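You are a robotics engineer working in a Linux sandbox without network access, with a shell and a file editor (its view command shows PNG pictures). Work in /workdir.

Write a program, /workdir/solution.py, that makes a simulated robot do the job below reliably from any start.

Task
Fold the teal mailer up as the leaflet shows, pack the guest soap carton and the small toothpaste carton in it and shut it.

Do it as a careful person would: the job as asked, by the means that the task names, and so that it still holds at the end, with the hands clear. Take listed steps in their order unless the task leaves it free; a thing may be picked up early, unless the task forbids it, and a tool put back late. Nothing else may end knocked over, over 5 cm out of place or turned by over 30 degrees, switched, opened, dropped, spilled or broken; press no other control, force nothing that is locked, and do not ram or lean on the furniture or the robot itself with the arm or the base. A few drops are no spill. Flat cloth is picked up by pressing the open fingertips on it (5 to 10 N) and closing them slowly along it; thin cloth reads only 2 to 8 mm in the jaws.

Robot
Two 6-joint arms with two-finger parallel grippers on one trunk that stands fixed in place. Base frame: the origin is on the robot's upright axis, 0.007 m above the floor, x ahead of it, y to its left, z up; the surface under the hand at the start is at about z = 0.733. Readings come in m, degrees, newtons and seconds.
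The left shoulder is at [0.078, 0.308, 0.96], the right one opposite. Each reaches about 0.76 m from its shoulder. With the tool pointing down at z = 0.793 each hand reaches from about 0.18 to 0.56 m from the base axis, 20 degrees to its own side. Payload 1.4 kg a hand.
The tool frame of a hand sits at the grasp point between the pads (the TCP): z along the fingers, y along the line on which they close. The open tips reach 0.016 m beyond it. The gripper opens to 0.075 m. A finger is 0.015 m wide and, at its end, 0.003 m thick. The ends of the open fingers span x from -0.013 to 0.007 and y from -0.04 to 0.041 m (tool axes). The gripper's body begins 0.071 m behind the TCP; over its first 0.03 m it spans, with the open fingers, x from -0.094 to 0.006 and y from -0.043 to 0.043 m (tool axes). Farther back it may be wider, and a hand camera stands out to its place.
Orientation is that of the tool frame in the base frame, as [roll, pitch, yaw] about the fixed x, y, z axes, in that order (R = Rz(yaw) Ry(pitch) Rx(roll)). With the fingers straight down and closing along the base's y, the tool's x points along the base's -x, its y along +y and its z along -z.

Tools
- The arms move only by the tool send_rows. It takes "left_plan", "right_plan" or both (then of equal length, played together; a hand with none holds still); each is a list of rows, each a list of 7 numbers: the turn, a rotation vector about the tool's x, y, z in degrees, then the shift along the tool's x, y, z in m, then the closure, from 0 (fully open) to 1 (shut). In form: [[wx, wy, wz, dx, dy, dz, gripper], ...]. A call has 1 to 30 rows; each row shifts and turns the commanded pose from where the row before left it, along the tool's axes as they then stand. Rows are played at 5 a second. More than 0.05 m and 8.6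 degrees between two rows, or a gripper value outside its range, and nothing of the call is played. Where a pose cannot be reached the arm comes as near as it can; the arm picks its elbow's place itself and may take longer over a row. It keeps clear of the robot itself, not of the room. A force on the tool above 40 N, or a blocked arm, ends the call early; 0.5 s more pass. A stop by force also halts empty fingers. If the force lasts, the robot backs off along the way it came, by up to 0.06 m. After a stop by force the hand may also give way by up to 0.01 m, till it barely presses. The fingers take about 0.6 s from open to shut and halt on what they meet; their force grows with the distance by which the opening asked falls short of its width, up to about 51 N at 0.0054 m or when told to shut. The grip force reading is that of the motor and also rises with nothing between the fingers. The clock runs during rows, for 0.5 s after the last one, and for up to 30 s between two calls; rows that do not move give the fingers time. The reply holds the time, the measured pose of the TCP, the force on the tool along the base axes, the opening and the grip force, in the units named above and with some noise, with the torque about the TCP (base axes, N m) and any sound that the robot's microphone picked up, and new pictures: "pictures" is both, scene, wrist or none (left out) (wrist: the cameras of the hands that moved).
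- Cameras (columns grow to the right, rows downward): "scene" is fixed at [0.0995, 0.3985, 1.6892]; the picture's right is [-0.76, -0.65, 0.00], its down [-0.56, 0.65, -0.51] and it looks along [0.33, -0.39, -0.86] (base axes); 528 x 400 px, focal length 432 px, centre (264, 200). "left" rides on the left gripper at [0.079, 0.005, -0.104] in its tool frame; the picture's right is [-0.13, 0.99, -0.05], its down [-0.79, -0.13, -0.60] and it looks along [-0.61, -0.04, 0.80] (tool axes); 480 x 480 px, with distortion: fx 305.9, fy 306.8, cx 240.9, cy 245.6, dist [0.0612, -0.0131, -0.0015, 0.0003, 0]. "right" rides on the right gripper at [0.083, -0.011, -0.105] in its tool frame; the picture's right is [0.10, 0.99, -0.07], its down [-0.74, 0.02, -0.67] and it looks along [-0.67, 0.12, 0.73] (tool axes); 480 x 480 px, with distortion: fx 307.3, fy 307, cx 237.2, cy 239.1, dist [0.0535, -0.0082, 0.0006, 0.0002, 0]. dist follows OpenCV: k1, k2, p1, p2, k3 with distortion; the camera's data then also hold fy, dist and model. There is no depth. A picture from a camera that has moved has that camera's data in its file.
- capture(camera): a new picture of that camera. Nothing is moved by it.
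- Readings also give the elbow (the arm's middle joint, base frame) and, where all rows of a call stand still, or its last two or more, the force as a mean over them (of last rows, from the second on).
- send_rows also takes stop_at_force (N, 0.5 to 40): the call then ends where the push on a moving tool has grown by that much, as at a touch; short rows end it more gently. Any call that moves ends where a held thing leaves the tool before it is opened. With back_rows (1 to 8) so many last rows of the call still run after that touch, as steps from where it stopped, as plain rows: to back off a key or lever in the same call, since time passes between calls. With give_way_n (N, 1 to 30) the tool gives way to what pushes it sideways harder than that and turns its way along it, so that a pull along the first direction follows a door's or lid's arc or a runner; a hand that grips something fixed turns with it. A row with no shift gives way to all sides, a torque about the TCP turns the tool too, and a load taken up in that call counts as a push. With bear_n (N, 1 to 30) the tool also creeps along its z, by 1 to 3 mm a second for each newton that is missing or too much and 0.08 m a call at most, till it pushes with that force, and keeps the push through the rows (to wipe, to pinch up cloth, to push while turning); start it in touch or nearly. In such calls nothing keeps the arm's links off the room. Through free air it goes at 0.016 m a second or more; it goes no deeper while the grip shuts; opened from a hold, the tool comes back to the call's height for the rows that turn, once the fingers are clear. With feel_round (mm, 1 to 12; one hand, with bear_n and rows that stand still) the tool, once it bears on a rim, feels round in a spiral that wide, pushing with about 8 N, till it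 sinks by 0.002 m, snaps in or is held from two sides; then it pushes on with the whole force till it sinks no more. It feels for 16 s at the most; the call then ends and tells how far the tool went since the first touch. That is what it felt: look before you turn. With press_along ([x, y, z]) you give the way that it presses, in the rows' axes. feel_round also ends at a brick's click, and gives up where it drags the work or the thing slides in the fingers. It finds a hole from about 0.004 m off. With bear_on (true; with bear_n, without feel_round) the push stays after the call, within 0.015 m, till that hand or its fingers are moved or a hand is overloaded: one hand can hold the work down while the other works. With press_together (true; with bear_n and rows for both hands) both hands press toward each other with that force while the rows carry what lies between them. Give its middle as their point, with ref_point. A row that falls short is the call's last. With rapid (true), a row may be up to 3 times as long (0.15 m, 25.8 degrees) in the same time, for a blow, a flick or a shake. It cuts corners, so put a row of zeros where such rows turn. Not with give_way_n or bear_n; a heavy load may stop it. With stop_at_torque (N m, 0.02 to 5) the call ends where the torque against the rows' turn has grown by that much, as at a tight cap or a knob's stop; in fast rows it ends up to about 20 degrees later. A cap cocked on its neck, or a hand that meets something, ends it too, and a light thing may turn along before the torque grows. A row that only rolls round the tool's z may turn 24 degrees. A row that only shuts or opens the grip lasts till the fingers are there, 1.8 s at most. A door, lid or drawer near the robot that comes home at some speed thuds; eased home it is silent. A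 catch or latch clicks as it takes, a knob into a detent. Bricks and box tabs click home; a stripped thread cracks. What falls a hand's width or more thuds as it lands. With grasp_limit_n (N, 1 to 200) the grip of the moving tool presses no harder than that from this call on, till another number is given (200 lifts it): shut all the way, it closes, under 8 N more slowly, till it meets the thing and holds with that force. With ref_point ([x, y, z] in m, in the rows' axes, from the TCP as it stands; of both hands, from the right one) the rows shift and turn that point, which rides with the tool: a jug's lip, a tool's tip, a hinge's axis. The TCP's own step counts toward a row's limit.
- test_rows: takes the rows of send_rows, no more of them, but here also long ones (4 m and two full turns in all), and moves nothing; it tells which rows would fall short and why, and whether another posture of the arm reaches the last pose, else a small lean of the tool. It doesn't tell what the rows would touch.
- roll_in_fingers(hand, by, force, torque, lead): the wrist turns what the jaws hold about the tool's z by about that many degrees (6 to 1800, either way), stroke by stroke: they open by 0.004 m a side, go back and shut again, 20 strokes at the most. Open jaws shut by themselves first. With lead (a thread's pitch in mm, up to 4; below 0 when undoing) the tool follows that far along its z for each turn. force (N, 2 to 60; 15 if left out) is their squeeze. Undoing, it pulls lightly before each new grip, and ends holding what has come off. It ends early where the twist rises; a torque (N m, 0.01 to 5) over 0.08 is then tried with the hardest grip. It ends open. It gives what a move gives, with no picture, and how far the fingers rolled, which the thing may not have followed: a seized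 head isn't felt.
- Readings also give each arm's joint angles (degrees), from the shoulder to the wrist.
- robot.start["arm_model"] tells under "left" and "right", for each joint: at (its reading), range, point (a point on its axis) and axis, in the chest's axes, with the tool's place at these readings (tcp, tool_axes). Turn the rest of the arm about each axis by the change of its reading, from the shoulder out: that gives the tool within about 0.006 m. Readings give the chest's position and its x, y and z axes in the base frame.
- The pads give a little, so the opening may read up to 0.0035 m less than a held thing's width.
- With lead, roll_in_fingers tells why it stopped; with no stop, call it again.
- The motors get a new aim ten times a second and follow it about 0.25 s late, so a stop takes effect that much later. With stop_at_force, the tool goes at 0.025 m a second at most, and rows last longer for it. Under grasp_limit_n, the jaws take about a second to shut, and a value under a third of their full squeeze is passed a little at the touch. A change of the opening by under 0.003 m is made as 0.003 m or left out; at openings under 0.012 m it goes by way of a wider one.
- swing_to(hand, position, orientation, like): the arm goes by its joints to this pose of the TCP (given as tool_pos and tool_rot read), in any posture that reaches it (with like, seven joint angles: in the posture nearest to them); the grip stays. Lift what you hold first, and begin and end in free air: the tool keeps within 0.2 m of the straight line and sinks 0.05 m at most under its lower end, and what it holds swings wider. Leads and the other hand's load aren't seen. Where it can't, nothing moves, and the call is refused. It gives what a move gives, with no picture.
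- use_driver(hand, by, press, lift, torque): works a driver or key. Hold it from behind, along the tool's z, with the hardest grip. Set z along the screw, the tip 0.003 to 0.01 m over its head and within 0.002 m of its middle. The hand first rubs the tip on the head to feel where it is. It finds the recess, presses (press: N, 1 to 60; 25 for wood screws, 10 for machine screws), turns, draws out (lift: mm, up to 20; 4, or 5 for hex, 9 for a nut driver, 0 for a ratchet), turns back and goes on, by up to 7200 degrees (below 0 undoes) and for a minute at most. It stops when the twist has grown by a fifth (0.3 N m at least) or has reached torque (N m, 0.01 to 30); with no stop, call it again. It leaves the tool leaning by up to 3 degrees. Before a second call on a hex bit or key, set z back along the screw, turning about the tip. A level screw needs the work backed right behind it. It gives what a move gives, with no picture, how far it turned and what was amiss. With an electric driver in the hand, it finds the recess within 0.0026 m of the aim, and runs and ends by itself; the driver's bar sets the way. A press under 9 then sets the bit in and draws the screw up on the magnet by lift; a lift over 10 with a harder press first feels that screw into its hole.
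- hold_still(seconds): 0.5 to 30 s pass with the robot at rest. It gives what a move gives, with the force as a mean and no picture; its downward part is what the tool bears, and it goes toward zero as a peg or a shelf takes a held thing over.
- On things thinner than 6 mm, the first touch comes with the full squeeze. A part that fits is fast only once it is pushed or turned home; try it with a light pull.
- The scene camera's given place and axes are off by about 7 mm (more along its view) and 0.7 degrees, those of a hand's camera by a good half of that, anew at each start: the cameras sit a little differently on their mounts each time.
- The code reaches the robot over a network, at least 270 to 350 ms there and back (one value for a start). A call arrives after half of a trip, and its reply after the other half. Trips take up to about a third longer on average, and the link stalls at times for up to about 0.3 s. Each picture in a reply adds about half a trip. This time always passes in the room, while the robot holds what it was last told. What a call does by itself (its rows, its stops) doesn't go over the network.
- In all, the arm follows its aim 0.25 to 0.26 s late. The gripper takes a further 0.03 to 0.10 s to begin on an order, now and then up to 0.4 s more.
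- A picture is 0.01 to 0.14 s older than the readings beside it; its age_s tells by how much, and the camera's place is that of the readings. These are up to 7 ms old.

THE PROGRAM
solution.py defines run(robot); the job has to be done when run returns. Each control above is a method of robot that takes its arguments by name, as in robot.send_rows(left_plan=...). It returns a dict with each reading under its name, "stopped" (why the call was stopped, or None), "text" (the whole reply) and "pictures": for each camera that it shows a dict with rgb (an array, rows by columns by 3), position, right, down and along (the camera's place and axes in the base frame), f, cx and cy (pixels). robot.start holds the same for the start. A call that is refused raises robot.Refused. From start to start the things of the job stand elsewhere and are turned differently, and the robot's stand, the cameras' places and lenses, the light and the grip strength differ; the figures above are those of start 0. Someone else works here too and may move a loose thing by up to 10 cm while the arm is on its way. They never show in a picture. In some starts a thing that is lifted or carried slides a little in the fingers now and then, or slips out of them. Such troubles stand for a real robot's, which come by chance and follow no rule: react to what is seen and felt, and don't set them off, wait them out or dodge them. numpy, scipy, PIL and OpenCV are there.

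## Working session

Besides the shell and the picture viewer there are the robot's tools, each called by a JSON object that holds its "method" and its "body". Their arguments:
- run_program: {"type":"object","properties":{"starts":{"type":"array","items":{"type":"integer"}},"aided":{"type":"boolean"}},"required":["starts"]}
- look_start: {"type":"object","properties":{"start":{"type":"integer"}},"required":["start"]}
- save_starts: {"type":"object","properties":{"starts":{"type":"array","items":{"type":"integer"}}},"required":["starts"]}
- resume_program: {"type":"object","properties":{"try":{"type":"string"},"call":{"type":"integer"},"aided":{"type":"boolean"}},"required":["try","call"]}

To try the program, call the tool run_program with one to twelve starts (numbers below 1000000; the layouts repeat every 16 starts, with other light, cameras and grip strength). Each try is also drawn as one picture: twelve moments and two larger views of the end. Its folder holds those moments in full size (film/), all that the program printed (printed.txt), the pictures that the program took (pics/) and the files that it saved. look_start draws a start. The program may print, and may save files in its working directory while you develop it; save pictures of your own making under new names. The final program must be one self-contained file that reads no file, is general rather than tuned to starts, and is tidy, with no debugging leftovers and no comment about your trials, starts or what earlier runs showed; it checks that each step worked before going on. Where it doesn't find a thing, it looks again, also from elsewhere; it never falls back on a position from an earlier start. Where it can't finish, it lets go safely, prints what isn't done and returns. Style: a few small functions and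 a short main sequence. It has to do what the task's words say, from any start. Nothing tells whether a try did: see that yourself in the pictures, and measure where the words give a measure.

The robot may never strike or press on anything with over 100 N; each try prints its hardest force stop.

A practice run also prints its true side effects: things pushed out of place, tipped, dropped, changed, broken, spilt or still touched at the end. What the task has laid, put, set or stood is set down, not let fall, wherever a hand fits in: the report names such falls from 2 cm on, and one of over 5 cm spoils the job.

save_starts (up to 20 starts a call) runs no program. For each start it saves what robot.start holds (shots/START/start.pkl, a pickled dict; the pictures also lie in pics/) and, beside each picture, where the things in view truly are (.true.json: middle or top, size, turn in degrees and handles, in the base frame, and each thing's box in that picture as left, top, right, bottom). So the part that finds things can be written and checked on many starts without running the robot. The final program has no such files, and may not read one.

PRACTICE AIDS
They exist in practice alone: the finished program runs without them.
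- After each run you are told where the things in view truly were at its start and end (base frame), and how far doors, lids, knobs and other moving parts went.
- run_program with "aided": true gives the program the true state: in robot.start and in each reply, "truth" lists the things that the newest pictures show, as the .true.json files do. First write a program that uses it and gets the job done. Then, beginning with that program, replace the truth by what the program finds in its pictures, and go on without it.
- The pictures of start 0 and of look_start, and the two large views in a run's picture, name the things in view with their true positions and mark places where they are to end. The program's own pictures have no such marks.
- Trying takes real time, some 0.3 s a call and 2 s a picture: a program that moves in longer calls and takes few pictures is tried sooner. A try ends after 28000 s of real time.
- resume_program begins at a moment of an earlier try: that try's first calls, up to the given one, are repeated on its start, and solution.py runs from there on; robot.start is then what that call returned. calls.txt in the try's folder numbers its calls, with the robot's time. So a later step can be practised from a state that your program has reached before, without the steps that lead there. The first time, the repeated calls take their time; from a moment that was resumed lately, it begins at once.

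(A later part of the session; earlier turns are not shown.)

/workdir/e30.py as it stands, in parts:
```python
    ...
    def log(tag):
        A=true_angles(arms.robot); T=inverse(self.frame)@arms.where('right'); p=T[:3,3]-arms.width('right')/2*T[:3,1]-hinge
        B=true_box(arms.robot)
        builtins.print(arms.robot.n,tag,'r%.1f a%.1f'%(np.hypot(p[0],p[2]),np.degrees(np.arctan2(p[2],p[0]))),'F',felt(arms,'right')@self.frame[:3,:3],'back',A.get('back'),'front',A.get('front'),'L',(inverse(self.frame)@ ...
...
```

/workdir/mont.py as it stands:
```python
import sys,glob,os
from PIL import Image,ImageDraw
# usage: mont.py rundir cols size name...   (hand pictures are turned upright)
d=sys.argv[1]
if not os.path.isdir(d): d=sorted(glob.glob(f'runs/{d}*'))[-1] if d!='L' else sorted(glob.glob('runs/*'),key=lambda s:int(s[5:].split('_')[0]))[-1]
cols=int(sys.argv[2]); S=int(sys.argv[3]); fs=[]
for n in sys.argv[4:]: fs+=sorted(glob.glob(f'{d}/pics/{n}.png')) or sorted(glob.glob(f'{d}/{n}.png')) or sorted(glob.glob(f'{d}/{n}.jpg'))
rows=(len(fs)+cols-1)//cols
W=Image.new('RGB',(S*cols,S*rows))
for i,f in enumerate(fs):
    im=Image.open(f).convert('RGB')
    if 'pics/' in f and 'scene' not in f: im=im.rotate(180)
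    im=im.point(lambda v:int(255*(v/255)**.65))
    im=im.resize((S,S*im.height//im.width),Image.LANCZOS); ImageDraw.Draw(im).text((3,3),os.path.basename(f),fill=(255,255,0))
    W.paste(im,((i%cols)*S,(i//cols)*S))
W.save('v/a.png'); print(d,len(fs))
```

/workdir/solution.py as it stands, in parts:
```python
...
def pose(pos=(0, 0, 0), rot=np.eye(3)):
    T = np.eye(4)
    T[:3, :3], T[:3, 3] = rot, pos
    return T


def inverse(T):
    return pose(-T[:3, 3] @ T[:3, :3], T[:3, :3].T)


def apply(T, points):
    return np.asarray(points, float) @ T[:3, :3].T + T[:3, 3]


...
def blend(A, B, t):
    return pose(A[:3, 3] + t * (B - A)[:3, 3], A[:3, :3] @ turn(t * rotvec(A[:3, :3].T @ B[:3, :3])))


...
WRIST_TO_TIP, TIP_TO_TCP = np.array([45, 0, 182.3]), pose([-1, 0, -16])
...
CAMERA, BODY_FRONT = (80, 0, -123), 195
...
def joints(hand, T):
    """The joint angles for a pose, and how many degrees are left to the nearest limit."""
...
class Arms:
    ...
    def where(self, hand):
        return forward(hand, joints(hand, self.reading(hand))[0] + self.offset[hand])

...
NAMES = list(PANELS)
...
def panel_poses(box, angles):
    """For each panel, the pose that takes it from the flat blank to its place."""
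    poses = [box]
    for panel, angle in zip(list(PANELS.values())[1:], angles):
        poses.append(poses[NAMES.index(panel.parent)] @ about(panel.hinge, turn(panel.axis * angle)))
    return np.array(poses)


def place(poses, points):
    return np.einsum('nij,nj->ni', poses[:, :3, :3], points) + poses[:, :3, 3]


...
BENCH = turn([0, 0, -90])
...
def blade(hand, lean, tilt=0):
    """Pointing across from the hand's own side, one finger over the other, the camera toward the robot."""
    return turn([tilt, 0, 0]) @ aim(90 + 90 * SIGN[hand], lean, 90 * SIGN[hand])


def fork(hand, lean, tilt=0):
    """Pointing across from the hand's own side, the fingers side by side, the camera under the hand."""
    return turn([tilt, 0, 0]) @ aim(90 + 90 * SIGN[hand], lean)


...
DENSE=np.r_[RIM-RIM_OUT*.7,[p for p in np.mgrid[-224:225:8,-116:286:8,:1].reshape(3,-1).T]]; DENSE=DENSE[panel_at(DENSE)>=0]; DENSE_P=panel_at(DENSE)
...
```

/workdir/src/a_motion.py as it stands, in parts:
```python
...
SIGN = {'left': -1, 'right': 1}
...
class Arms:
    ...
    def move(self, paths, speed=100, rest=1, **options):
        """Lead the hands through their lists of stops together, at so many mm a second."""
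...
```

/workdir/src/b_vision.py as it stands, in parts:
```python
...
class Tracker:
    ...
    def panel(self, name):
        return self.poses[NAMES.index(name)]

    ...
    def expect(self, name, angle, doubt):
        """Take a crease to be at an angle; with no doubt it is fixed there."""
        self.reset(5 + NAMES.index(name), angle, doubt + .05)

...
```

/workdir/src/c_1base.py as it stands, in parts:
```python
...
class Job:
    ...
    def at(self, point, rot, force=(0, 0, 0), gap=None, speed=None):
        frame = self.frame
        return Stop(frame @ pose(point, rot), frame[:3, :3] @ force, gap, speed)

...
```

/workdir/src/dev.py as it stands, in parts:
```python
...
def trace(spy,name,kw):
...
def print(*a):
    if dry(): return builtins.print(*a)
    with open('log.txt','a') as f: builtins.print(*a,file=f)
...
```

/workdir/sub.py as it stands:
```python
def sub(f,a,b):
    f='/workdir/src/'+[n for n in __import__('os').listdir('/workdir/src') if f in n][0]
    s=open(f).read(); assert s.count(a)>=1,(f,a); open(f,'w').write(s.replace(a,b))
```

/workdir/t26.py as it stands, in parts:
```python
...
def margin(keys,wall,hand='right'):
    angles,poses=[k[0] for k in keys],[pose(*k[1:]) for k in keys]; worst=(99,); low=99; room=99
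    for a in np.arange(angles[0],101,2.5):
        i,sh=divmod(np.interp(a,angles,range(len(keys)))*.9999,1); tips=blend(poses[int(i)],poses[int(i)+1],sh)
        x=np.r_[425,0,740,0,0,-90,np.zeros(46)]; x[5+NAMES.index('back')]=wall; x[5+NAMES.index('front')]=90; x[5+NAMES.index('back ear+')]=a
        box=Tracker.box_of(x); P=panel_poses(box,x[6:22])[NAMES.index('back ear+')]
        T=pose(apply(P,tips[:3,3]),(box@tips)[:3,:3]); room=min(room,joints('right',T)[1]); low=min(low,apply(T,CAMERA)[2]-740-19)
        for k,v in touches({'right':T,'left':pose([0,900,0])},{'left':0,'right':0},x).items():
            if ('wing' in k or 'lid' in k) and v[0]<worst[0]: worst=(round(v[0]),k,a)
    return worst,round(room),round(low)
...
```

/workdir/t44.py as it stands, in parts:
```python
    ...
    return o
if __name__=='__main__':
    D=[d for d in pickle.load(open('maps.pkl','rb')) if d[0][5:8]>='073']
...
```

```bash
cd /workdir; cat rolls.py | head -30; for s in 26 29 17; do echo == $s; grep -E "hold_side|raise_side|fold_side|let_go| fold " runs/079_start$s/trace.txt | awk -v n=$(grep "ck 5" runs/079_start$s/log.txt | cut -d' ' -f5) '$1>n' | head -26 | cut -c1-150; done
```

```text
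import re,sys,glob
for d in sorted(sum((glob.glob(f'runs/{a}') for a in sys.argv[1:]),[])):
    st={}; cur=None
    for l in open(d+'/trace.txt'):
        w=l.split(); st.update({k:int(v) for k,v in re.findall(r'(\w+)=(-?\d+)',l)})
        if w[1]=='fold' and w[2][0] in 'lr': last=w[2]; S=w[2][0].upper(); pre=f"{d[5:].replace('_start','/')} {S} yaw{st.get('yaw')} b{st.get('back')} f{st.get('front')} e{st.get('fear'+S)},{st.get('bear'+S)} o{st.get('outer'+S)}"; cur=[]
        if w[1]=='fold_side' and cur is not None:
            x,y,z=map(int,w[2][1:].split(',')); g=int(w[4][1:]); cur.append(f"{abs(x)-g//2},{z}:{st.get('outer'+S,0)}/{st.get('top'+S,0)}/{st.get('inner'+S,0)}")
        if w[1] in('seat_tabs','let_go') and cur: print(pre,'|',*cur[:5]); cur=None
== 26
289 hold_side l-88,-4,99 F0,0,-1 w51
290 hold_side l-89,-4,99 F0,0,-1 w51
293 hold_side l-92,35,38 F0,0,-2 w2 back=60
294 hold_side l-90,18,24 F0,-0,-10 w2 back=87
295 let_go r42,-54,23 F-1,0,-3 w36 front=85
296 let_go r60,-56,98 F-0,-0,-0 w36
297 raise_side r204,-5,109 F-2,0,-1 w0
298 raise_side r259,-6,49 F-2,-0,-1 w0
300 raise_side l-96,22,26 F1,1,-4 w2 Y=-3 Z=742 outerL=6 tilt=6
301 raise_side r213,-10,1 F-1,0,-0 w0
302 raise_side l-92,19,23 F0,0,-10 w2 r206,-10,19 F0,0,1 w0 Z=732 innerR=5 outerL=1 outerR=11 tilt=0 topR=6
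303 fold r196,-8,51 F-1,1,0 w0 f0.7 innerR=7 outerR=22 topR=8
304 fold r176,-7,79 F-1,1,0 w0 f0.8 back=88 outerR=37 tilt=2
305 fold r149,-8,101 F-0,1,1 w0 f0.8 bearL=91 outerR=54 yaw=-92
306 fold r118,-6,114 F-1,1,-0 w0 f0.7 back=87 outerR=71 tilt=0
307 fold r86,-5,113 F-2,1,-1 w0 f0.6 X=412 Y=1 bearL=94 bearR=89 innerR=5 outerR=86 topR=6 wingR=85 yaw=-95
308 fold_side r78,-6,103 F-4,2,-3 w0 X=408 Y=5 bearL=98 innerR=3 outerR=90 topR=4 wingR=92 yaw=-98
309 fold_side r90,-3,85 F-4,2,-3 w36 Y=14 bearL=101 topR=5 yaw=-101
310 fold_side r102,0,77 F-3,2,-4 w68 Y=19 bearL=103 bearR=91 topR=8 wingR=107
311 fold_side r104,4,69 F-5,3,-7 w68 bearR=95 fearR=93 topR=11 wingR=129
312 fold_side r103,5,60 F-5,4,-9 w64 bearR=105 fearR=96 innerR=9 topR=13 wingR=150
313 fold_side r101,10,48 F-5,4,-10 w50 X=409 bearR=112 fearR=99 innerR=5 topR=22 wingR=156
314 fold_side r100,10,35 F-4,2,-7 w38 bearR=108 wingR=153
315 fold_side r97,9,27 F-2,0,-3 w27 bearR=104 fearR=96 topR=19 wingR=147
== 29
239 hold_side l-92,-7,97 F-0,-1,2 w51
240 hold_side l-92,-7,97 F-0,-0,2 w51
243 hold_side l-92,32,38 F-0,0,1 w2 back=56
244 hold_side l-90,17,23 F0,0,-10 w2 back=83
245 let_go r44,-55,21 F-0,0,-1 w36 front=88
246 let_go r60,-55,96 F-0,0,-0 w36 lid=6
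247 raise_side r203,-7,108 F-2,0,-1 w0
248 raise_side r259,-9,48 F-2,0,-1 w0
253 raise_side l-96,19,24 F-0,-1,-0 w2 X=409 Y=1 Z=749 outerL=6 tilt=6
254 raise_side r212,-10,1 F-0,1,0 w0
255 raise_side l-93,17,22 F0,-0,-10 w2 r208,-9,19 F-1,0,-0 w0 Z=739 innerR=5 outerL=1 outerR=10 tilt=0 topR=5
256 fold r196,-8,51 F-1,1,0 w0 f0.7 back=85 innerR=7 outerR=22 tilt=2 topR=8
257 fold r176,-7,78 F-0,1,1 w0 f0.8 X=408 outerR=36
258 fold r149,-5,102 F-1,1,0 w0 f0.8 outerR=54
259 fold r116,-3,115 F-1,1,-1 w0 f0.6 outerR=72 tilt=0
260 fold r84,-2,116 F-2,1,-1 w0 f0.5 X=402 Y=6 back=84 bearL=94 bearR=89 innerR=5 outerR=87 topR=6 wingR=87 yaw=-94
261 fold_side r78,-4,104 F-4,2,-3 w0 X=397 Y=10 bearL=97 innerR=3 outerR=90 topR=4 wingR=92 yaw=-97
262 fold_side r89,-2,86 F-4,2,-3 w36 Y=19 bearL=101 bearR=91 topR=6 wingR=95 yaw=-100
263 fold_side r101,-0,78 F-3,2,-3 w68 Y=25 bearL=103 fearR=95 topR=8 wingR=107
264 fold_side r103,4,69 F-4,2,-6 w68 bearR=98 fearR=107 topR=10 wingR=127
265 fold_side r103,4,60 F-5,3,-8 w64 fearR=111 innerR=9 topR=12 wingR=143
266 fold_side r102,7,44 F-4,2,-6 w51 bearR=100 fearR=114 innerR=6 topR=21 wingR=140
267 fold_side r101,8,33 F-3,1,-5 w38 bearR=99 fearR=111 innerR=4 wingR=133
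268 fold_side r100,6,24 F-2,-0,-1 w28 bearR=97 fearR=106 topR=14 wingR=125
== 17
238 hold_side l-90,-6,97 F-0,-1,2 w51
239 hold_side l-91,-6,97 F-0,-1,2 w51
242 hold_side l-92,34,38 F0,0,0 w2 back=60 bearL=90
243 hold_side l-90,16,23 F0,0,-10 w2 back=87
244 let_go r38,-54,23 F-1,0,-3 w36 front=87
245 let_go r55,-54,96 F-1,0,-2 w36
246 raise_side r202,-4,109 F-0,-0,0 w0
247 raise_side r256,-5,49 F-0,-0,-0 w0
249 raise_side l-95,19,25 F0,-0,-2 w2 X=432 Y=4 Z=752 bearL=89 outerL=6 tilt=6 yaw=-88
250 raise_side r213,-6,3 F-0,0,-0 w0
251 raise_side l-90,17,22 F0,0,-10 w2 r204,-8,19 F2,-0,1 w0 Z=742 innerR=5 outerL=1 outerR=11 tilt=0 topR=6
252 fold r193,-6,51 F1,-0,1 w0 f0.7 Z=744 back=90 innerR=8 outerR=22 tilt=2 topR=9
253 fold r172,-5,79 F2,0,2 w0 f0.7 outerR=37
254 fold r146,-5,100 F1,0,1 w0 f0.6 Z=742 outerR=54
255 fold r114,-4,113 F-0,0,0 w0 f0.5 back=88 outerR=72 tilt=0 topR=8
256 fold r79,-1,115 F0,0,0 w0 f0.4 innerR=6 outerR=90
257 fold_side r67,1,109 F-0,1,-1 w0 innerR=13 topR=20
258 fold_side r66,5,94 F1,0,-1 w36 X=428 Y=7 bearL=92 topR=43 yaw=-92
259 fold_side r72,8,82 F1,1,-2 w68 topR=62
260 fold_side r70,7,65 F1,1,-2 w68 topR=85
261 fold_side r69,7,51 F-0,1,-4 w62 innerR=18 outerR=90 topR=99
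262 fold_side r63,10,38 F1,1,-3 w52 innerR=30
263 fold_side r70,10,28 F1,0,-2 w39 innerR=49
264 fold_side r74,9,25 F1,0,-2 w28 innerR=61 outerR=89 topR=98
267 let_go r89,3,15 F0,0,-0 w36
268 let_go r85,-15,89 F0,0,-1 w36
```

```bash
cd /workdir && cat > st.py <<'EOF'
import re,sys,glob
def states(d):
    st={}
    for l in open(d+'/trace.txt'):
        w=l.split(); st.update({k:int(v) for k,v in re.findall(r'(\w+)=(-?\d+)',l)}); yield int(w[0]),w[1],w[2:],dict(st)
def dirs(*a): return sorted(sum((glob.glob(f'runs/{x}') for x in a),[]))
EOF
python3 - <<'EOF'
from st import *
for d in dirs('079_*','077_*'):
    o=[];prev=None
    for n,f,w,s in states(d):
        if f=='fold' and 45<s.get('outer'+w[0][0].upper(),0)<62: o.append(f"{w[0][0]} back{s['back']} lid{s.get('lid')} wing{s.get('wing'+w[0][0].upper(),0)}")
    print(d[5:],*o,sep=' | ')
EOF
echo == 29; sed -n '/ck 5/,$p' runs/079_start29/log.txt | cut -c1-200
echo == 20; sed -n '/ck 4/,$p' runs/079_start20/log.txt | cut -c1-200;  awk -v n=$(grep "ck 5" runs/079_start20/log.txt | cut -d' ' -f5) '$1>n-6' runs/079_start20/trace.txt | head -16 | cut -c1-170
```

```text
077_start1 | r back89 lid10 wing0 | l back87 lid-2 wing0
077_start10
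077_start11
077_start14
077_start15 | r back87 lid0 wing0 | l back87 lid-2 wing0
077_start2 | r back88 lid0 wing0 | l back88 lid-2 wing0
077_start3 | r back87 lid0 wing0 | l back87 lid-3 wing0
077_start6 | r back88 lid0 wing0 | l back88 lid-2 wing0
079_start16 | r back87 lid0 wing0 | l back87 lid-2 wing0
079_start17 | r back90 lid0 wing0 | l back88 lid-2 wing0
079_start20
079_start21 | r back88 lid0 wing0 | l back87 lid-1 wing0
079_start23 | r back83 lid5 wing-1 | l back85 lid2 wing-1
079_start24 | r back88 lid0 wing0 | l back88 lid-2 wing0
079_start25 | r back87 lid0 wing0 | l back87 lid-2 wing0
079_start26 | r back88 lid0 wing55
079_start27 | r back87 lid0 wing0 | l back87 lid-2 wing0
079_start28 | r back87 lid0 wing0 | l back87 lid-2 wing0
079_start29 | r back85 lid6 wing56
079_start31 | r back88 lid0 wing0 | l back88 lid-3 wing0
== 29
== ck 5 call 238
[242] look l80/90 r37/56 [416  -4 -91] err[ 7 -3  1] 
[249] look FAILED r27/144 [416  -4 -91] err[ 7 -3  1] front=91/88 back=87/84
[252] look s126/132 l65/70 r78/138 [414  -4 -91] err[ 6 -3  1] back=93/84 lid=11/6 bearR=83/86
EXC Trouble('the tabs of the right wall do not go into their slots') [('steps', 1586), ('fold_sides', 1201), ('fold_side', 1192), ('_dev_tabs', 1582), ('seat_tabs', 1182)]
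== 20
== ck 4 call 167
[169] look l71/78 [423   1 -90] err[ 6  3 -1] 
[172] look r191/208 [422   0 -91] err[ 8  3 -1] 
[194] choose 4 l[-1329  -439    98   -31] r[-3030 -2742 -2119 -1361]
[196] look l21/46 r166/200 [422   2 -90] err[ 7  5 -1] front=91/90 back=68/64 bearR=84/86 wingR=-0/58 fearL=-8/-7
[212] choose 4 l[-9 -9 -9 -9] r[-546    1    0    0]
[214] look l30/46 r143/196 [421   2 -90] err[ 6  5 -1] back=64/64 fearR=86/92 wingR=-0/58
[219] look r76/94 [420   2 -90] err[ 5  5 -1] front=90/86 fearR=92/92 wingR=-0/58
[222] look l98/110 [420  -1 -89] err[ 6  2 -1] lid=9/nan flap=-2/nan
[244] choose 4 l[-4048 -3638 -2934 -1815] r[-1274  -694  -224    40]
[246] look l123/144 r37/50 [421  -2 -91] err[ 6  1 -1] back=68/65 bearL=81/82 wingL=0/61
[261] choose 4 l[-625    0    0    0] r[-10   0   0   0]
[263] look l103/161 r38/58 [420  -1 -90] err[ 5  2 -1] back=74/65 lid=19/nan fearR=88/92 fearL=92/90 wingL=0/61
== ck 5 call 263
[267] look l65/77 r39/52 [421   0 -91] err[7 3 0] back=71/65 lid=20/9 fearR=88/92 bearL=84/82 wingL=0/61
[274] look r108/185 [430   2 -79] err[ 3  1 -4] back=87/60 lid=21/24 fearR=87/92 bearL=90/82 wingL=0/76
EXC Trouble('the tabs of the right wall do not go into their slots') [('steps', 1586), ('fold_sides', 1201), ('fold_side', 1192), ('_dev_tabs', 1582), ('seat_tabs', 1182)]
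259 fold_ear l-168,-17,92 F0,0,-0 w60 fearL=90
264 hold_side l-90,-7,100 F0,-0,0 w51
265 hold_side l-90,-7,99 F0,0,0 w51
268 hold_side l-89,30,40 F0,-0,-1 w33 X=418 Y=5 back=44 bearL=88 lid=18 wingL=80 yaw=-86
269 hold_side l-90,21,26 F1,1,-16 w34 back=60 front=89 lid=22
270 let_go r44,-56,18 F-0,0,-0 w36 X=425 Y=2 Z=751 bearL=83 front=87 outerL=2 tilt=2 wingL=77 yaw=-82
271 let_go r58,-55,95 F-0,-0,-0 w36
272 raise_side r204,-5,108 F-1,0,-0 w0 X=427 lid=24
273 raise_side r258,-6,48 F-1,-0,-1 w0
275 raise_side l-97,21,28 F2,1,-6 w33 X=494 Y=-2 Z=754 bearL=70 lid=18 outerL=5 tilt=5 wingL=47 yaw=-40
276 raise_side r211,-9,-2 F1,1,1 w0 Z=756
277 raise_side l-98,24,21 F1,-2,-9 w33 r206,-8,18 F-0,1,-0 w0 Z=753 bearL=68 lid=28 outerL=1 tilt=7 wingL=49
278 fold r194,-6,53 F-0,0,0 w0 f0.7
279 fold r173,-3,82 F0,0,0 w0 f0.6 bearL=66
280 fold r144,-3,103 F-0,1,-0 w0 f0.4
281 fold r110,-4,114 F-0,1,-0 w0 f0.3
```

```bash
cd /workdir && for s in 20 26 29 17 24; do echo == $s;  awk -v n=$(grep "ck 4" runs/079_start$s/log.txt | cut -d' ' -f5) '$1>n+5' runs/079_start$s/trace.txt | head -13 | sed 's/ w0//; s/ fold / /' | cut -c1-120; done
```

```text
== 20
173 get_behind r129,79,16 F1,0,1
174 r130,54,16 F1,-1,1 f1.0 bearR=15
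175 r128,46,23 F-1,-0,-0 f0.8 Z=750 back=84 bearR=23 front=94 tilt=3
176 r123,36,24 F-1,-0,0 f1.0 bearR=38
177 r115,28,27 F-1,-0,0 f1.2 Z=748 bearR=56 front=91 tilt=1
178 break_ear r136,56,21 F-2,1,-2 back=91 bearR=26 wingR=34
179 break_ear r136,60,22 F-2,1,-2 wingR=29
180 r130,44,23 F-1,-1,0 f1.0 bearR=30 wingR=44
181 r125,34,25 F-2,-0,-0 f1.1 bearR=44 wingR=52
182 r117,27,26 F-3,1,-2 f1.2 bearR=55 wingR=61
183 r109,28,33 F-3,0,-2 f1.5 Z=750 back=86 bearR=66 front=93 tilt=3 wingR=71
184 r99,31,39 F-2,-0,-0 f1.8 back=82 bearR=80 wingR=81
185 r91,38,45 F-3,-0,-1 f2.1 Z=747 back=78 bearR=96 front=90 tilt=0 wingR=84
== 26
190 get_behind r127,80,19 F0,1,0 bearR=-5
191 r131,54,19 F0,-1,1 f1.0 back=85 bearR=15
192 r128,45,25 F-1,-0,0 f0.6 Z=734 back=87 bearR=23 front=93
193 r121,34,25 F-0,-0,1 f0.8 bearR=42
194 r115,29,26 F-1,-0,1 f0.8 Z=732 bearR=54 front=92
195 break_ear r136,55,22 F-2,2,-2 back=95 bearR=25 wingR=35
196 break_ear r135,57,23 F-1,1,-1 wingR=32
197 r130,45,24 F-2,-0,-1 f1.0 bearR=27 outerR=-0 wingR=44
198 r128,38,28 F-4,1,-2 f1.1 bearR=33 wingR=49
199 r125,35,29 F-5,1,-3 f1.6 bearR=39 front=93 wingR=53
200 r119,29,30 F-4,0,-2 f2.3 Z=734 back=93 bearR=49 wingR=60
201 r107,25,32 F-2,-2,2 f2.7 back=91 bearR=69 wingR=74
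202 r93,30,43 F-2,-1,0 f2.6 Z=732 back=86 bearR=92 front=91 wingR=82
== 29
148 get_behind r128,77,20 F1,0,1
149 r129,50,20 F1,-1,1 f1.0 Z=740 back=83 bearR=18 front=92 tilt=2
150 r127,40,26 F-1,-0,0 f0.5 Z=742 bearR=30 front=95 tilt=4
151 r119,30,28 F-1,0,1 f0.6 bearR=49
152 r117,27,28 F-1,-0,0 f0.7 bearR=53
153 break_ear r135,55,20 F-1,0,-1 Z=738 back=90 bearR=24 front=91 tilt=0 wingR=35
154 break_ear r134,57,22 F-0,-0,-0 wingR=33
155 r130,44,23 F-1,-1,-0 f1.0 Y=-2 back=91 bearR=31 lid=6 wingR=44
156 r123,31,26 F-2,0,-1 f1.1 bearR=47 wingR=54
157 r115,25,28 F-3,0,-1 f1.0 Z=740 back=90 bearR=59 front=93 tilt=2 wingR=65
158 r106,30,36 F-3,-0,-2 f1.3 Z=742 back=84 bearR=68 front=94 wingR=74
159 r98,29,40 F-3,-0,-1 f1.7 back=81 bearR=84 tilt=4 wingR=83
160 r88,33,44 F-2,-1,0 f1.9 Z=739 back=78 bearR=100 front=91 lid=7 tilt=0 wingR=87
== 17
152 get_behind r128,77,17 F2,-0,1
153 r129,51,19 F1,-1,1 f1.0 Z=744 bearR=16 front=94 tilt=3
154 r125,39,23 F-0,-1,1 f0.7 bearR=30
155 r117,29,24 F0,-1,1 f0.7 bearR=48 front=93
156 break_ear r130,56,22 F1,-1,1 Z=742 back=81 bearR=26 front=91 tilt=0
157 break_ear r130,58,22 F1,-1,1
158 r124,40,23 F1,-1,2 f1.0 back=87 bearR=41
159 r117,30,26 F0,-1,1 f0.6 bearR=55 front=93
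160 r104,28,33 F1,-1,2 f0.5 back=81 bearR=72 front=91
161 r94,31,40 F0,-2,1 f0.5 bearR=88
162 r84,32,42 F-0,-1,1 f0.6 back=73 bearR=106
163 r71,32,42 F1,-0,1 f0.7 back=69 bearR=124
164 r61,39,40 F1,-0,1 f0.6 back=67 bearR=139
== 24
180 get_behind r129,73,15 F1,0,1 bearR=1
181 r130,52,20 F0,-0,1 f1.0 Z=752 bearR=17 front=95 tilt=4
182 r126,41,24 F-0,-1,1 f0.8 back=80 bearR=31 outerL=1
183 r117,30,26 F0,-0,1 f0.9 bearR=53
184 break_ear r131,55,22 F-0,0,-0 Z=748 bearR=30 front=91 tilt=0
185 break_ear r131,57,23 F-0,0,0 back=82
186 r126,41,24 F-1,0,0 f1.0 back=86 bearR=44
187 r118,30,28 F-2,1,-2 f0.7 Z=750 bearR=57
188 r107,27,34 F-1,0,-1 f0.6 Z=748 back=83 bearR=72
189 r96,30,41 F-1,0,-0 f0.7 bearR=90
190 r84,29,43 F-0,-0,1 f0.7 back=73 bearR=108
191 r73,30,41 F-1,1,0 f0.7 back=71 bearR=121
192 r64,37,40 F-1,1,-1 f0.9 back=68 bearR=134
```

```bash
cd /workdir; cat > t47.py <<'EOF'
from solution import *
P=builtins.print
def dist(T,pts,g=0):
    X,Y,S=(apply(inverse(T),pts)*[1,1,-1]).T; Y=abs(Y); k=[0,23,51,71,87]
    f=np.array([X-5,np.interp(S,k,[-6,-25,-51,-72,-90])-X,Y-g-np.interp(S,k,[2.7,6.5,16,25,25]),-S,S-87]); f[1]*=.71
    b=np.array([X-5,-95-X,Y-43,87-S,S-117]); c=np.array([np.hypot(X+45,Y)-32,117-S,S-200])
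    return [np.where(d.max(0)>0,np.linalg.norm(np.maximum(d,0),axis=0),d.max(0)).min() for d in(f,b,c)]
def wing(back,lid=2):
    A=np.zeros(16); A[NAMES.index('back')-1]=back; A[NAMES.index('lid')-1]=lid; m=np.isin(DENSE_P,[NAMES.index(n) for n in('wing+','lid','flap')])
    return place(panel_poses(np.eye(4),A)[DENSE_P[m]],DENSE[m])
def tip(back,ear,spot):
    A=np.zeros(16); A[NAMES.index('back')-1]=back; A[NAMES.index('back ear+')-1]=ear
    return apply(panel_poses(np.eye(4),A)[NAMES.index('back ear+')],spot)
BOX=pose([415,0,740],BENCH); W={b:wing(b) for b in(72,78,84,90)}
def rep(tag,Ts):
    P(tag,*['b%d %s'%(b,np.min([dist(T,w)[:2] for T in Ts],0).round()) for b,w in W.items()],'cam z %.0f'%min(apply(T,CAMERA)[2]-17 for T in Ts),'room %.0f'%min(joints('right',BOX@T)[1] for T in Ts),'wrist x %.0f'%min(apply(BOX@T,-WRIST_TO_TIP)[0] for T in Ts))
if __name__=='__main__':
  for l0,t0,l1,t1 in (55,20,50,22),(55,30,50,30),(55,38,50,38),(55,30,53,30),(50,38,53,38):
    p=tip(72,15,[132,77,-4]); A,B=pose(p,blade('right',l0,t0)),pose(p,fork('right',l1,t1))
    rep(f'roll {l0} {t0} {l1} {t1} {p.round()}',[blend(A,B,t) for t in np.linspace(0,1,30)])
    rep('   fold<=65',[pose(tip(72,e,[132,77,-4]),fork('right',l1,t1)) for e in range(15,66,5)])
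EOF
python3 t47.py
```

```text
roll 55 20 50 22 [132.  56.  22.] b72 [23. 23.] b78 [17. 17.] b84 [11. 12.] b90 [7. 8.] cam z 12 room 32 wrist x 414
   fold<=65 b72 [44. 44.] b78 [36. 33.] b84 [26. 20.] b90 [14.  8.] cam z 21 room 38 wrist x 386
roll 55 30 50 30 [132.  56.  22.] b72 [30. 33.] b78 [24. 25.] b84 [18. 19.] b90 [12. 13.] cam z 4 room 32 wrist x 395
   fold<=65 b72 [48. 55.] b78 [43. 45.] b84 [37. 34.] b90 [27. 22.] cam z 20 room 36 wrist x 367
roll 55 38 50 38 [132.  56.  22.] b72 [37. 43.] b78 [30. 34.] b84 [24. 26.] b90 [19. 20.] cam z -5 room 33 wrist x 378
   fold<=65 b72 [50. 65.] b78 [47. 56.] b84 [43. 46.] b90 [37. 36.] cam z 19 room 31 wrist x 350
roll 55 30 53 30 [132.  56.  22.] b72 [32. 36.] b78 [26. 29.] b84 [21. 23.] b90 [16. 17.] cam z -1 room 32 wrist x 398
   fold<=65 b72 [48. 57.] b78 [45. 47.] b84 [38. 37.] b90 [29. 25.] cam z 13 room 37 wrist x 370
roll 50 38 53 38 [132.  56.  22.] b72 [37. 43.] b78 [31. 34.] b84 [25. 27.] b90 [20. 21.] cam z -6 room 36 wrist x 381
   fold<=65 b72 [50. 67.] b78 [47. 57.] b84 [44. 48.] b90 [39. 38.] cam z 13 room 31 wrist x 353
```

```bash
cd /workdir && python3 - <<'EOF'
from t47 import *
p=tip(72,15,[132,77,-4]); B=pose(p,fork('right',50,22))
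P(B.round(2)); P(apply(B,[[-95,0,-87],[-95,43,-87],[-95,-43,-87]]))
for b in 72,90: w=W[b]; P(w[w[:,0]>135][[0,-1]], w.max(0), w.min(0))
EOF
```

```text
[[  0.6  -0.   -0.8 131.6]
 [  0.3  -0.9   0.2  56.2]
 [ -0.7  -0.4  -0.6  21.6]
 [  0.    0.    0.    1. ]]
[[137.2   8.  140.9]
 [137.2 -31.9 124.8]
 [137.2  47.8 157. ]]
[[136.3  90.8 111.1]
 [136.   99.3 141. ]] [136.3 121.9 219.7] [-81.6  76.4  60.9]
[[136.3  54.8 116.2]
 [136.   53.7 147.3]] [136.3  56.6 229.1] [-81.6  50.8  64. ]
```

```bash
cd /workdir && python3 - <<'EOF'
from sub import sub
sub('4ears',"""        self.eyes.expect(name, 15, 5)
        back = apply(inverse(self.frame) @ self.eyes.panel(name), spot)
        self.arms.move({hand: [self.at(back, edge_on), self.at(back, rot)]})
""","""        self.eyes.expect(name, 13, 5)
        behind = apply(inverse(self.frame) @ self.eyes.panel(name), spot)
        aside = behind + [30 * SIGN[hand], 0, 6]
        self.arms.move({hand: [self.at(behind, edge_on), self.at(aside, edge_on), self.at(aside, rot), self.at(behind, rot)]})
""")
EOF
for s in 16 21 31 28; do echo == $s; sed -n '/ck 8/,$p' runs/079_start$s/log.txt | cut -c1-190 | head -12; done; awk -v n=$(grep "ck 8" runs/079_start16/log.txt | cut -d' ' -f5) '$1>n' runs/079_start16/trace.txt | head -24 | cut -c1-150
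```

```text
== 16
require front 90 99/102 back 81 37/39
== ck 3 call 151
[153] look r54/66 [398 -26 -10] err[-8 -6  0] bearR=-5/-1
[163] look s142/146 l136/145 r183/204 [379  -6 -62] err[-8 -6  0] back=78/nan
[165] look r71/73 [379  -6 -62] err[-8 -6  0] bearR=-4/-1
[174] look s219/235 l197/204 r211/235 [425  -1 -90] err[-6 -8  0] bearR=-1/-1
== ck 4 call 174
[176] look l103/105 [425  -1 -90] err[-6 -8  0] 
[179] look r189/204 [422  -1 -92] err[-6 -7  0] 
[199] choose 4 l[-1181  -400   183   234] r[-4329 -4043 -3167 -2006]
[201] look l60/63 r155/167 [422  -2 -91] err[-6 -7  0] back=63/63 fearR=-14/-13 bearR=88/89
[217] choose 4 l[-343 -343 -343 -331] r[-1066    -1     0     0]
== 21
require front 87 68/70 back 84 53/59
== ck 3 call 134
[136] look r42/45 [404 -27  -6] err[-6  1  0] 
[146] look s77/79 l122/128 r199/222 [381  -1 -61] err[-7  4  1] 
[148] look r63/73 [382  -1 -61] err[-6  4  1] 
[157] look s167/175 l183/191 r193/204 [425   4 -89] err[-7  5  1] back=80/nan
== ck 4 call 157
[159] look l98/109 [425   4 -89] err[-7  6  1] 
[162] look r180/191 [424   4 -90] err[-5  6  1] front=91/91
[183] choose 4 l[-1292  -558   -75   149] r[-3092 -2856 -2084 -1060]
[185] look l54/56 r133/141 [423   4 -90] err[-5  7  1] back=67/66 bearR=89/91
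[200] choose 4 l[-242 -242 -242 -242] r[-967    1    0    0]
== 31
require front 92 62/65 back 82 72/77
== ck 3 call 158
[160] look r78/85 [406 -22 -12] err[-7 -6 -1] bearR=-4/-1 fearL=-9/-13
[170] look s255/273 l152/166 r203/211 [378  -3 -61] err[-9 -6 -1] front=89/89 back=79/nan
[172] look r55/58 [378  -3 -61] err[-9 -6 -1] 
[181] look s116/119 l240/254 r168/175 [427   1 -90] err[-8 -5 -1] fearR=-13/-13 bearR=1/-1 fearL=-12/-13
== ck 4 call 181
[183] look l57/62 [427   1 -90] err[-8 -5 -1] 
[186] look r143/157 [425   0 -91] err[-6 -5 -1] 
[206] choose 4 l[-2076  -913  -112   -22] r[-3621 -3346 -2502 -1404]
[208] look l19/21 r143/153 [424   0 -91] err[-8 -5 -1] back=64/63 bearR=89/90 bearL=-3/-1
[224] choose 4 l[-159    0    0    0] r[-1161     2     0     0]
== 28
require front 87 56/67 back 82 44/49
== ck 3 call 152
[154] look r49/55 [418 -15 -12] err[-8  8  1] 
[164] look s90/94 l144/158 r184/222 [380   1 -61] err[-9  8  2] 
[166] look r67/70 [380   0 -61] err[-8  8  2] 
[175] look s217/227 l239/262 r219/238 [425   1 -90] err[-8 10  2] back=79/nan
== ck 4 call 175
[177] look l86/90 [425   1 -90] err[-8 10  2] 
[180] look r182/197 [426   0 -90] err[-5 10  2] front=90/90
[201] choose 4 l[-1169  -487   -19    -6] r[-4352 -3945 -3002 -1768]
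[203] look l57/60 r129/137 [424   0 -90] err[-7 10  2] back=64/64 bearR=89/90
[219] choose 4 l[-11 -11 -11 -11] r[-1239     1     0     0]awk: fatal: cannot open file `$1>n' for reading: No such file or directory
```

```bash
cd /workdir && cat > lg <<'EOF'
#!/bin/sh
# lg run ck nlines : log after checkpoint ; tr run ck nlines : trace
sed -n "/== ck $2 /,\$p" runs/$1/log.txt | cut -c1-180 | head -${3:-12}
EOF
cat > trc <<'EOF'
#!/bin/sh
awk -v n=$(grep "== ck $2 " runs/$1/log.txt | cut -d' ' -f5) '$1>n' runs/$1/trace.txt | sed 's/-0\([, ]\)/0\1/g' | tail -n +${4:-1} | head -${3:-20} | cut -c1-150
EOF
chmod +x lg trc
echo == 16; ./lg 079_start16 8 6; ./trc 079_start16 8 22; for s in 21 31 28; do echo == $s; ./lg 079_start$s 9 5; done
```

```text
== 16
== ck 8 call 379
[383] look s93/116 l119/137 r123/145 [433  -9 -90] err[  0 -11   0] lid=3/-1 innerR=99/96
[425] look FAILED s6/120 l2/158 r1/203 [433  -9 -90] err[ 65 -11   0] lid=31/24 flap=76/73 topR=81/95 innerR=99/84 wingR=102/14 topL=81/94 innerL=99/85 wingL=102/2
[428] look FAILED s6/120 l2/158 r1/203 [433  -9 -90] err[ 65 -11   0] lid=31/24 topR=81/95 innerR=99/84 wingR=102/14 topL=81/94 innerL=99/85 wingL=102/2
SEARCH [363.3  -9.1 -84.9]
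[434] look s68/134 l89/95 r89/111 [364  -7 -85] err[-4 -8  0] lid=28/24 topR=81/95 innerR=99/84 wingR=104/14 topL=81/94 innerL=99/85 wingL=103/2
380 watch l-200,-63,116 F0,0,1 w60 r182,-58,119 F0,0,0 w58
384 hold_lid l-165,57,114 F0,1,0 w60
385 hold_lid l-64,54,109 F-2,0,1 w2 X=432 Y=1 px=416 sx=462 wingL=2
386 break_flap r129,58,193 F1,-1,1 w49
387 break_flap r49,56,193 F1,0,0 w2
388 break_flap r50,35,182 F2,-1,-1 w2 X=430 Y=-2 flap=72 lid=0 ptilt=2 py=-14 stilt=2 sx=460 sy=-3 sz=747 tilt=2
389 break_flap r50,35,182 F2,-1,-1 w2
390 break_flap r108,44,190 F-1,-1,-1 w30 X=432 Y=0 flap=38 lid=-1 ptilt=0 py=-12 stilt=0 sx=462 sy=-1 tilt=0
391 fold_flap r7,71,215 F0,0,0 w62
392 fold_flap r7,46,150 F-1,2,-4 w42 flap=134
393 fold_flap r153,53,211 F0,0,0 w62 flap=74
394 fold_wing r161,60,109 F0,-1,1 w0
395 fold_wing r159,84,111 F1,0,1 w0
396 fold_wing r120,78,106 F1,0,1 w0
397 fold_wing r119,51,106 F1,0,1 w0 wingR=7
398 fold_wing r116,41,107 F-1,-2,0 w3 X=428 px=412 sx=458 sz=745 wingR=17 yaw=-90
399 fold_wing r105,53,108 F-2,-2,0 w35 X=424 px=408 pyaw=90 sx=454 syaw=-92 wingR=24
400 fold_wing r95,73,108 F-4,-2,0 w69 Y=4 py=-8 sy=2 wingR=29
401 fold_wing r82,76,107 F-5,-2,-1 w62 lid=-3
402 fold_wing r70,72,106 F-5,-1,-1 w40 Y=6 wingR=32
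403 fold_wing r53,62,104 F1,-2,2 w0 X=425 px=410 sx=456 wingR=27
404 fold_lid l-164,60,113 F1,0,-1 w40 lid=1 px=408 py=-5 sy=4 wingR=16
== 21
== ck 9 call 406
[426] choose 4 l[-5706 -2966  -447  -213] r[-5698 -3437 -1002   -91]
[429] look s47/65 l83/95 r126/146 [408  -6 -84] err[-6  5  1] back=94/91 lid=84/91 flap=90/88 topL=81/86 innerL=99/93
[436] choose 4 l[-4016 -1321  -331  -365] r[-5328 -2744  -458   -90]
[439] look s50/65 l84/98 r129/150 [408  -6 -84] err[-6  5  1] lid=84/91 topL=81/86 innerL=99/93
== 31
== ck 9 call 429
   [438] TEXT ['stopped in row 4 (right hand): the held thing left the tool; the commanded pose is now the measured one']
[450] choose 4 l[-5524 -2652  -634   -31] r[-5164 -2686  -560   -91]
[453] look s71/106 l131/155 r128/146 [421  -5 -89] err[-7 -7 -1] back=94/91 lid=83/91 flap=90/nan topL=81/95 innerL=99/85
[460] choose 4 l[-3818 -1340  -134  -149] r[-4149 -1739  -132  -130]
== 28
== ck 9 call 445
[465] choose 4 l[-5559 -3165 -1097    50] r[-4911 -2254  -214  -104]
[468] look s41/52 l155/195 r134/150 [431   4 -93] err[-6 10  2] back=93/nan lid=81/82 flap=90/97 wingR=102/109
[475] choose 4 l[-4776 -2458  -752   -70] r[-4478 -1852  -167  -135]
[478] look s56/65 l148/170 r104/117 [431   7 -93] err[-6 10  1] lid=86/84 flap=90/95 wingR=102/117
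```

```bash
cd /workdir && python3 - <<'EOF'
from st import *
for d in dirs('079_*','077_*'):
    o={'r':[],'l':[]}
    for n,f,w,s in states(d):
        if f=='fold_wing':
            x,y,z=map(int,w[0][1:].split(',')); g=int(w[2][1:]); o[w[0][0]].append(f"{abs(x)},{y-g//2}:{s.get('wing'+w[0][0].upper(),0)}")
    if o['r']: print(d[14:],*o['r'][3:9],'|',*o['l'][3:9])
EOF
python3 mont.py runs/079_start31 3 400 '0453_*' >/dev/null; cp v/a.png v/b.png;  python3 mont.py runs/079_start28 3 400 '0478_*' > /dev/null; python3 -c "
import cv2,numpy as np
cv2.imwrite('v/a.png',np.vstack([cv2.imread('v/b.png'),cv2.imread('v/a.png')]))"; ./trc 079_start28 7 12 | grep -E "set_down|pick"
```

```text
2 121,50:10 118,40:17 103,27:54 84,16:102 68,18:128 58,30:148 | 123,54:13 118,41:33 97,22:77 80,15:104 65,19:122 55,31:140
3 120,54:9 117,44:18 101,30:57 83,24:96 67,23:120 57,32:140 | 125,54:21 117,37:49 98,17:87 79,14:111 65,18:128 55,31:146
6 119,48:10 116,35:20 102,26:46 84,18:95 66,17:122 57,29:144 | 124,55:14 120,44:28 99,26:80 81,17:108 66,20:126 57,33:145
16 119,51:7 116,40:17 105,36:24 95,39:29 82,45:29 70,52:32 | 120,49:2 109,30:2 93,18:2 76,20:2 62,24:2 52,34:2
17 120,52:9 117,42:19 101,29:51 83,24:91 66,23:116 55,32:137 | 127,56:21 116,38:51 96,21:86 81,18:106 65,22:126 56,33:142
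21 119,50:12 116,40:21 101,25:66 81,14:108 64,18:131 56,30:147 | 121,50:13 117,40:29 98,25:69 80,16:102 64,19:124 55,30:144
23 121,50:10 116,37:18 104,27:45 84,18:98 66,19:123 57,30:142 | 125,52:14 119,40:33 101,22:75 83,14:105 67,16:124 57,28:143
24 119,49:9 117,37:18 103,28:45 86,19:92 68,19:121 57,29:143 | 126,54:15 120,40:37 101,22:78 83,16:106 67,20:125 57,30:142
25 119,51:12 116,40:21 102,26:64 81,15:108 65,16:129 56,30:150 | 122,51:12 118,38:30 98,23:72 81,15:100 63,19:122 55,31:142
27 123,52:8 120,42:17 103,30:52 84,21:96 67,22:121 58,33:143 | 122,53:18 119,42:32 99,22:83 81,16:111 66,19:128 57,32:146
28 122,49:10 117,40:20 101,26:57 82,18:94 66,18:116 56,28:135 | 123,52:16 120,43:25 103,28:71 82,16:114 66,19:134 57,33:152
31 121,53:10 118,43:19 102,29:62 83,22:101 65,21:124 56,32:145 | 121,54:19 118,43:31 98,23:80 79,17:111 62,20:130 53,32:148
368 pick r421,42,76 F0,0,0 w75
369 pick r421,43,76 F0,0,1 w75
371 pick r448,46,76 F-1,1,0 w75
373 pick r450,49,5 F-1,0,1 w75
374 pick r450,49,5 F-1,0,1 w27 px=448
382 set_down r179,-29,85 F0,0,0 w27 px=387 py=-204 pz=816
```

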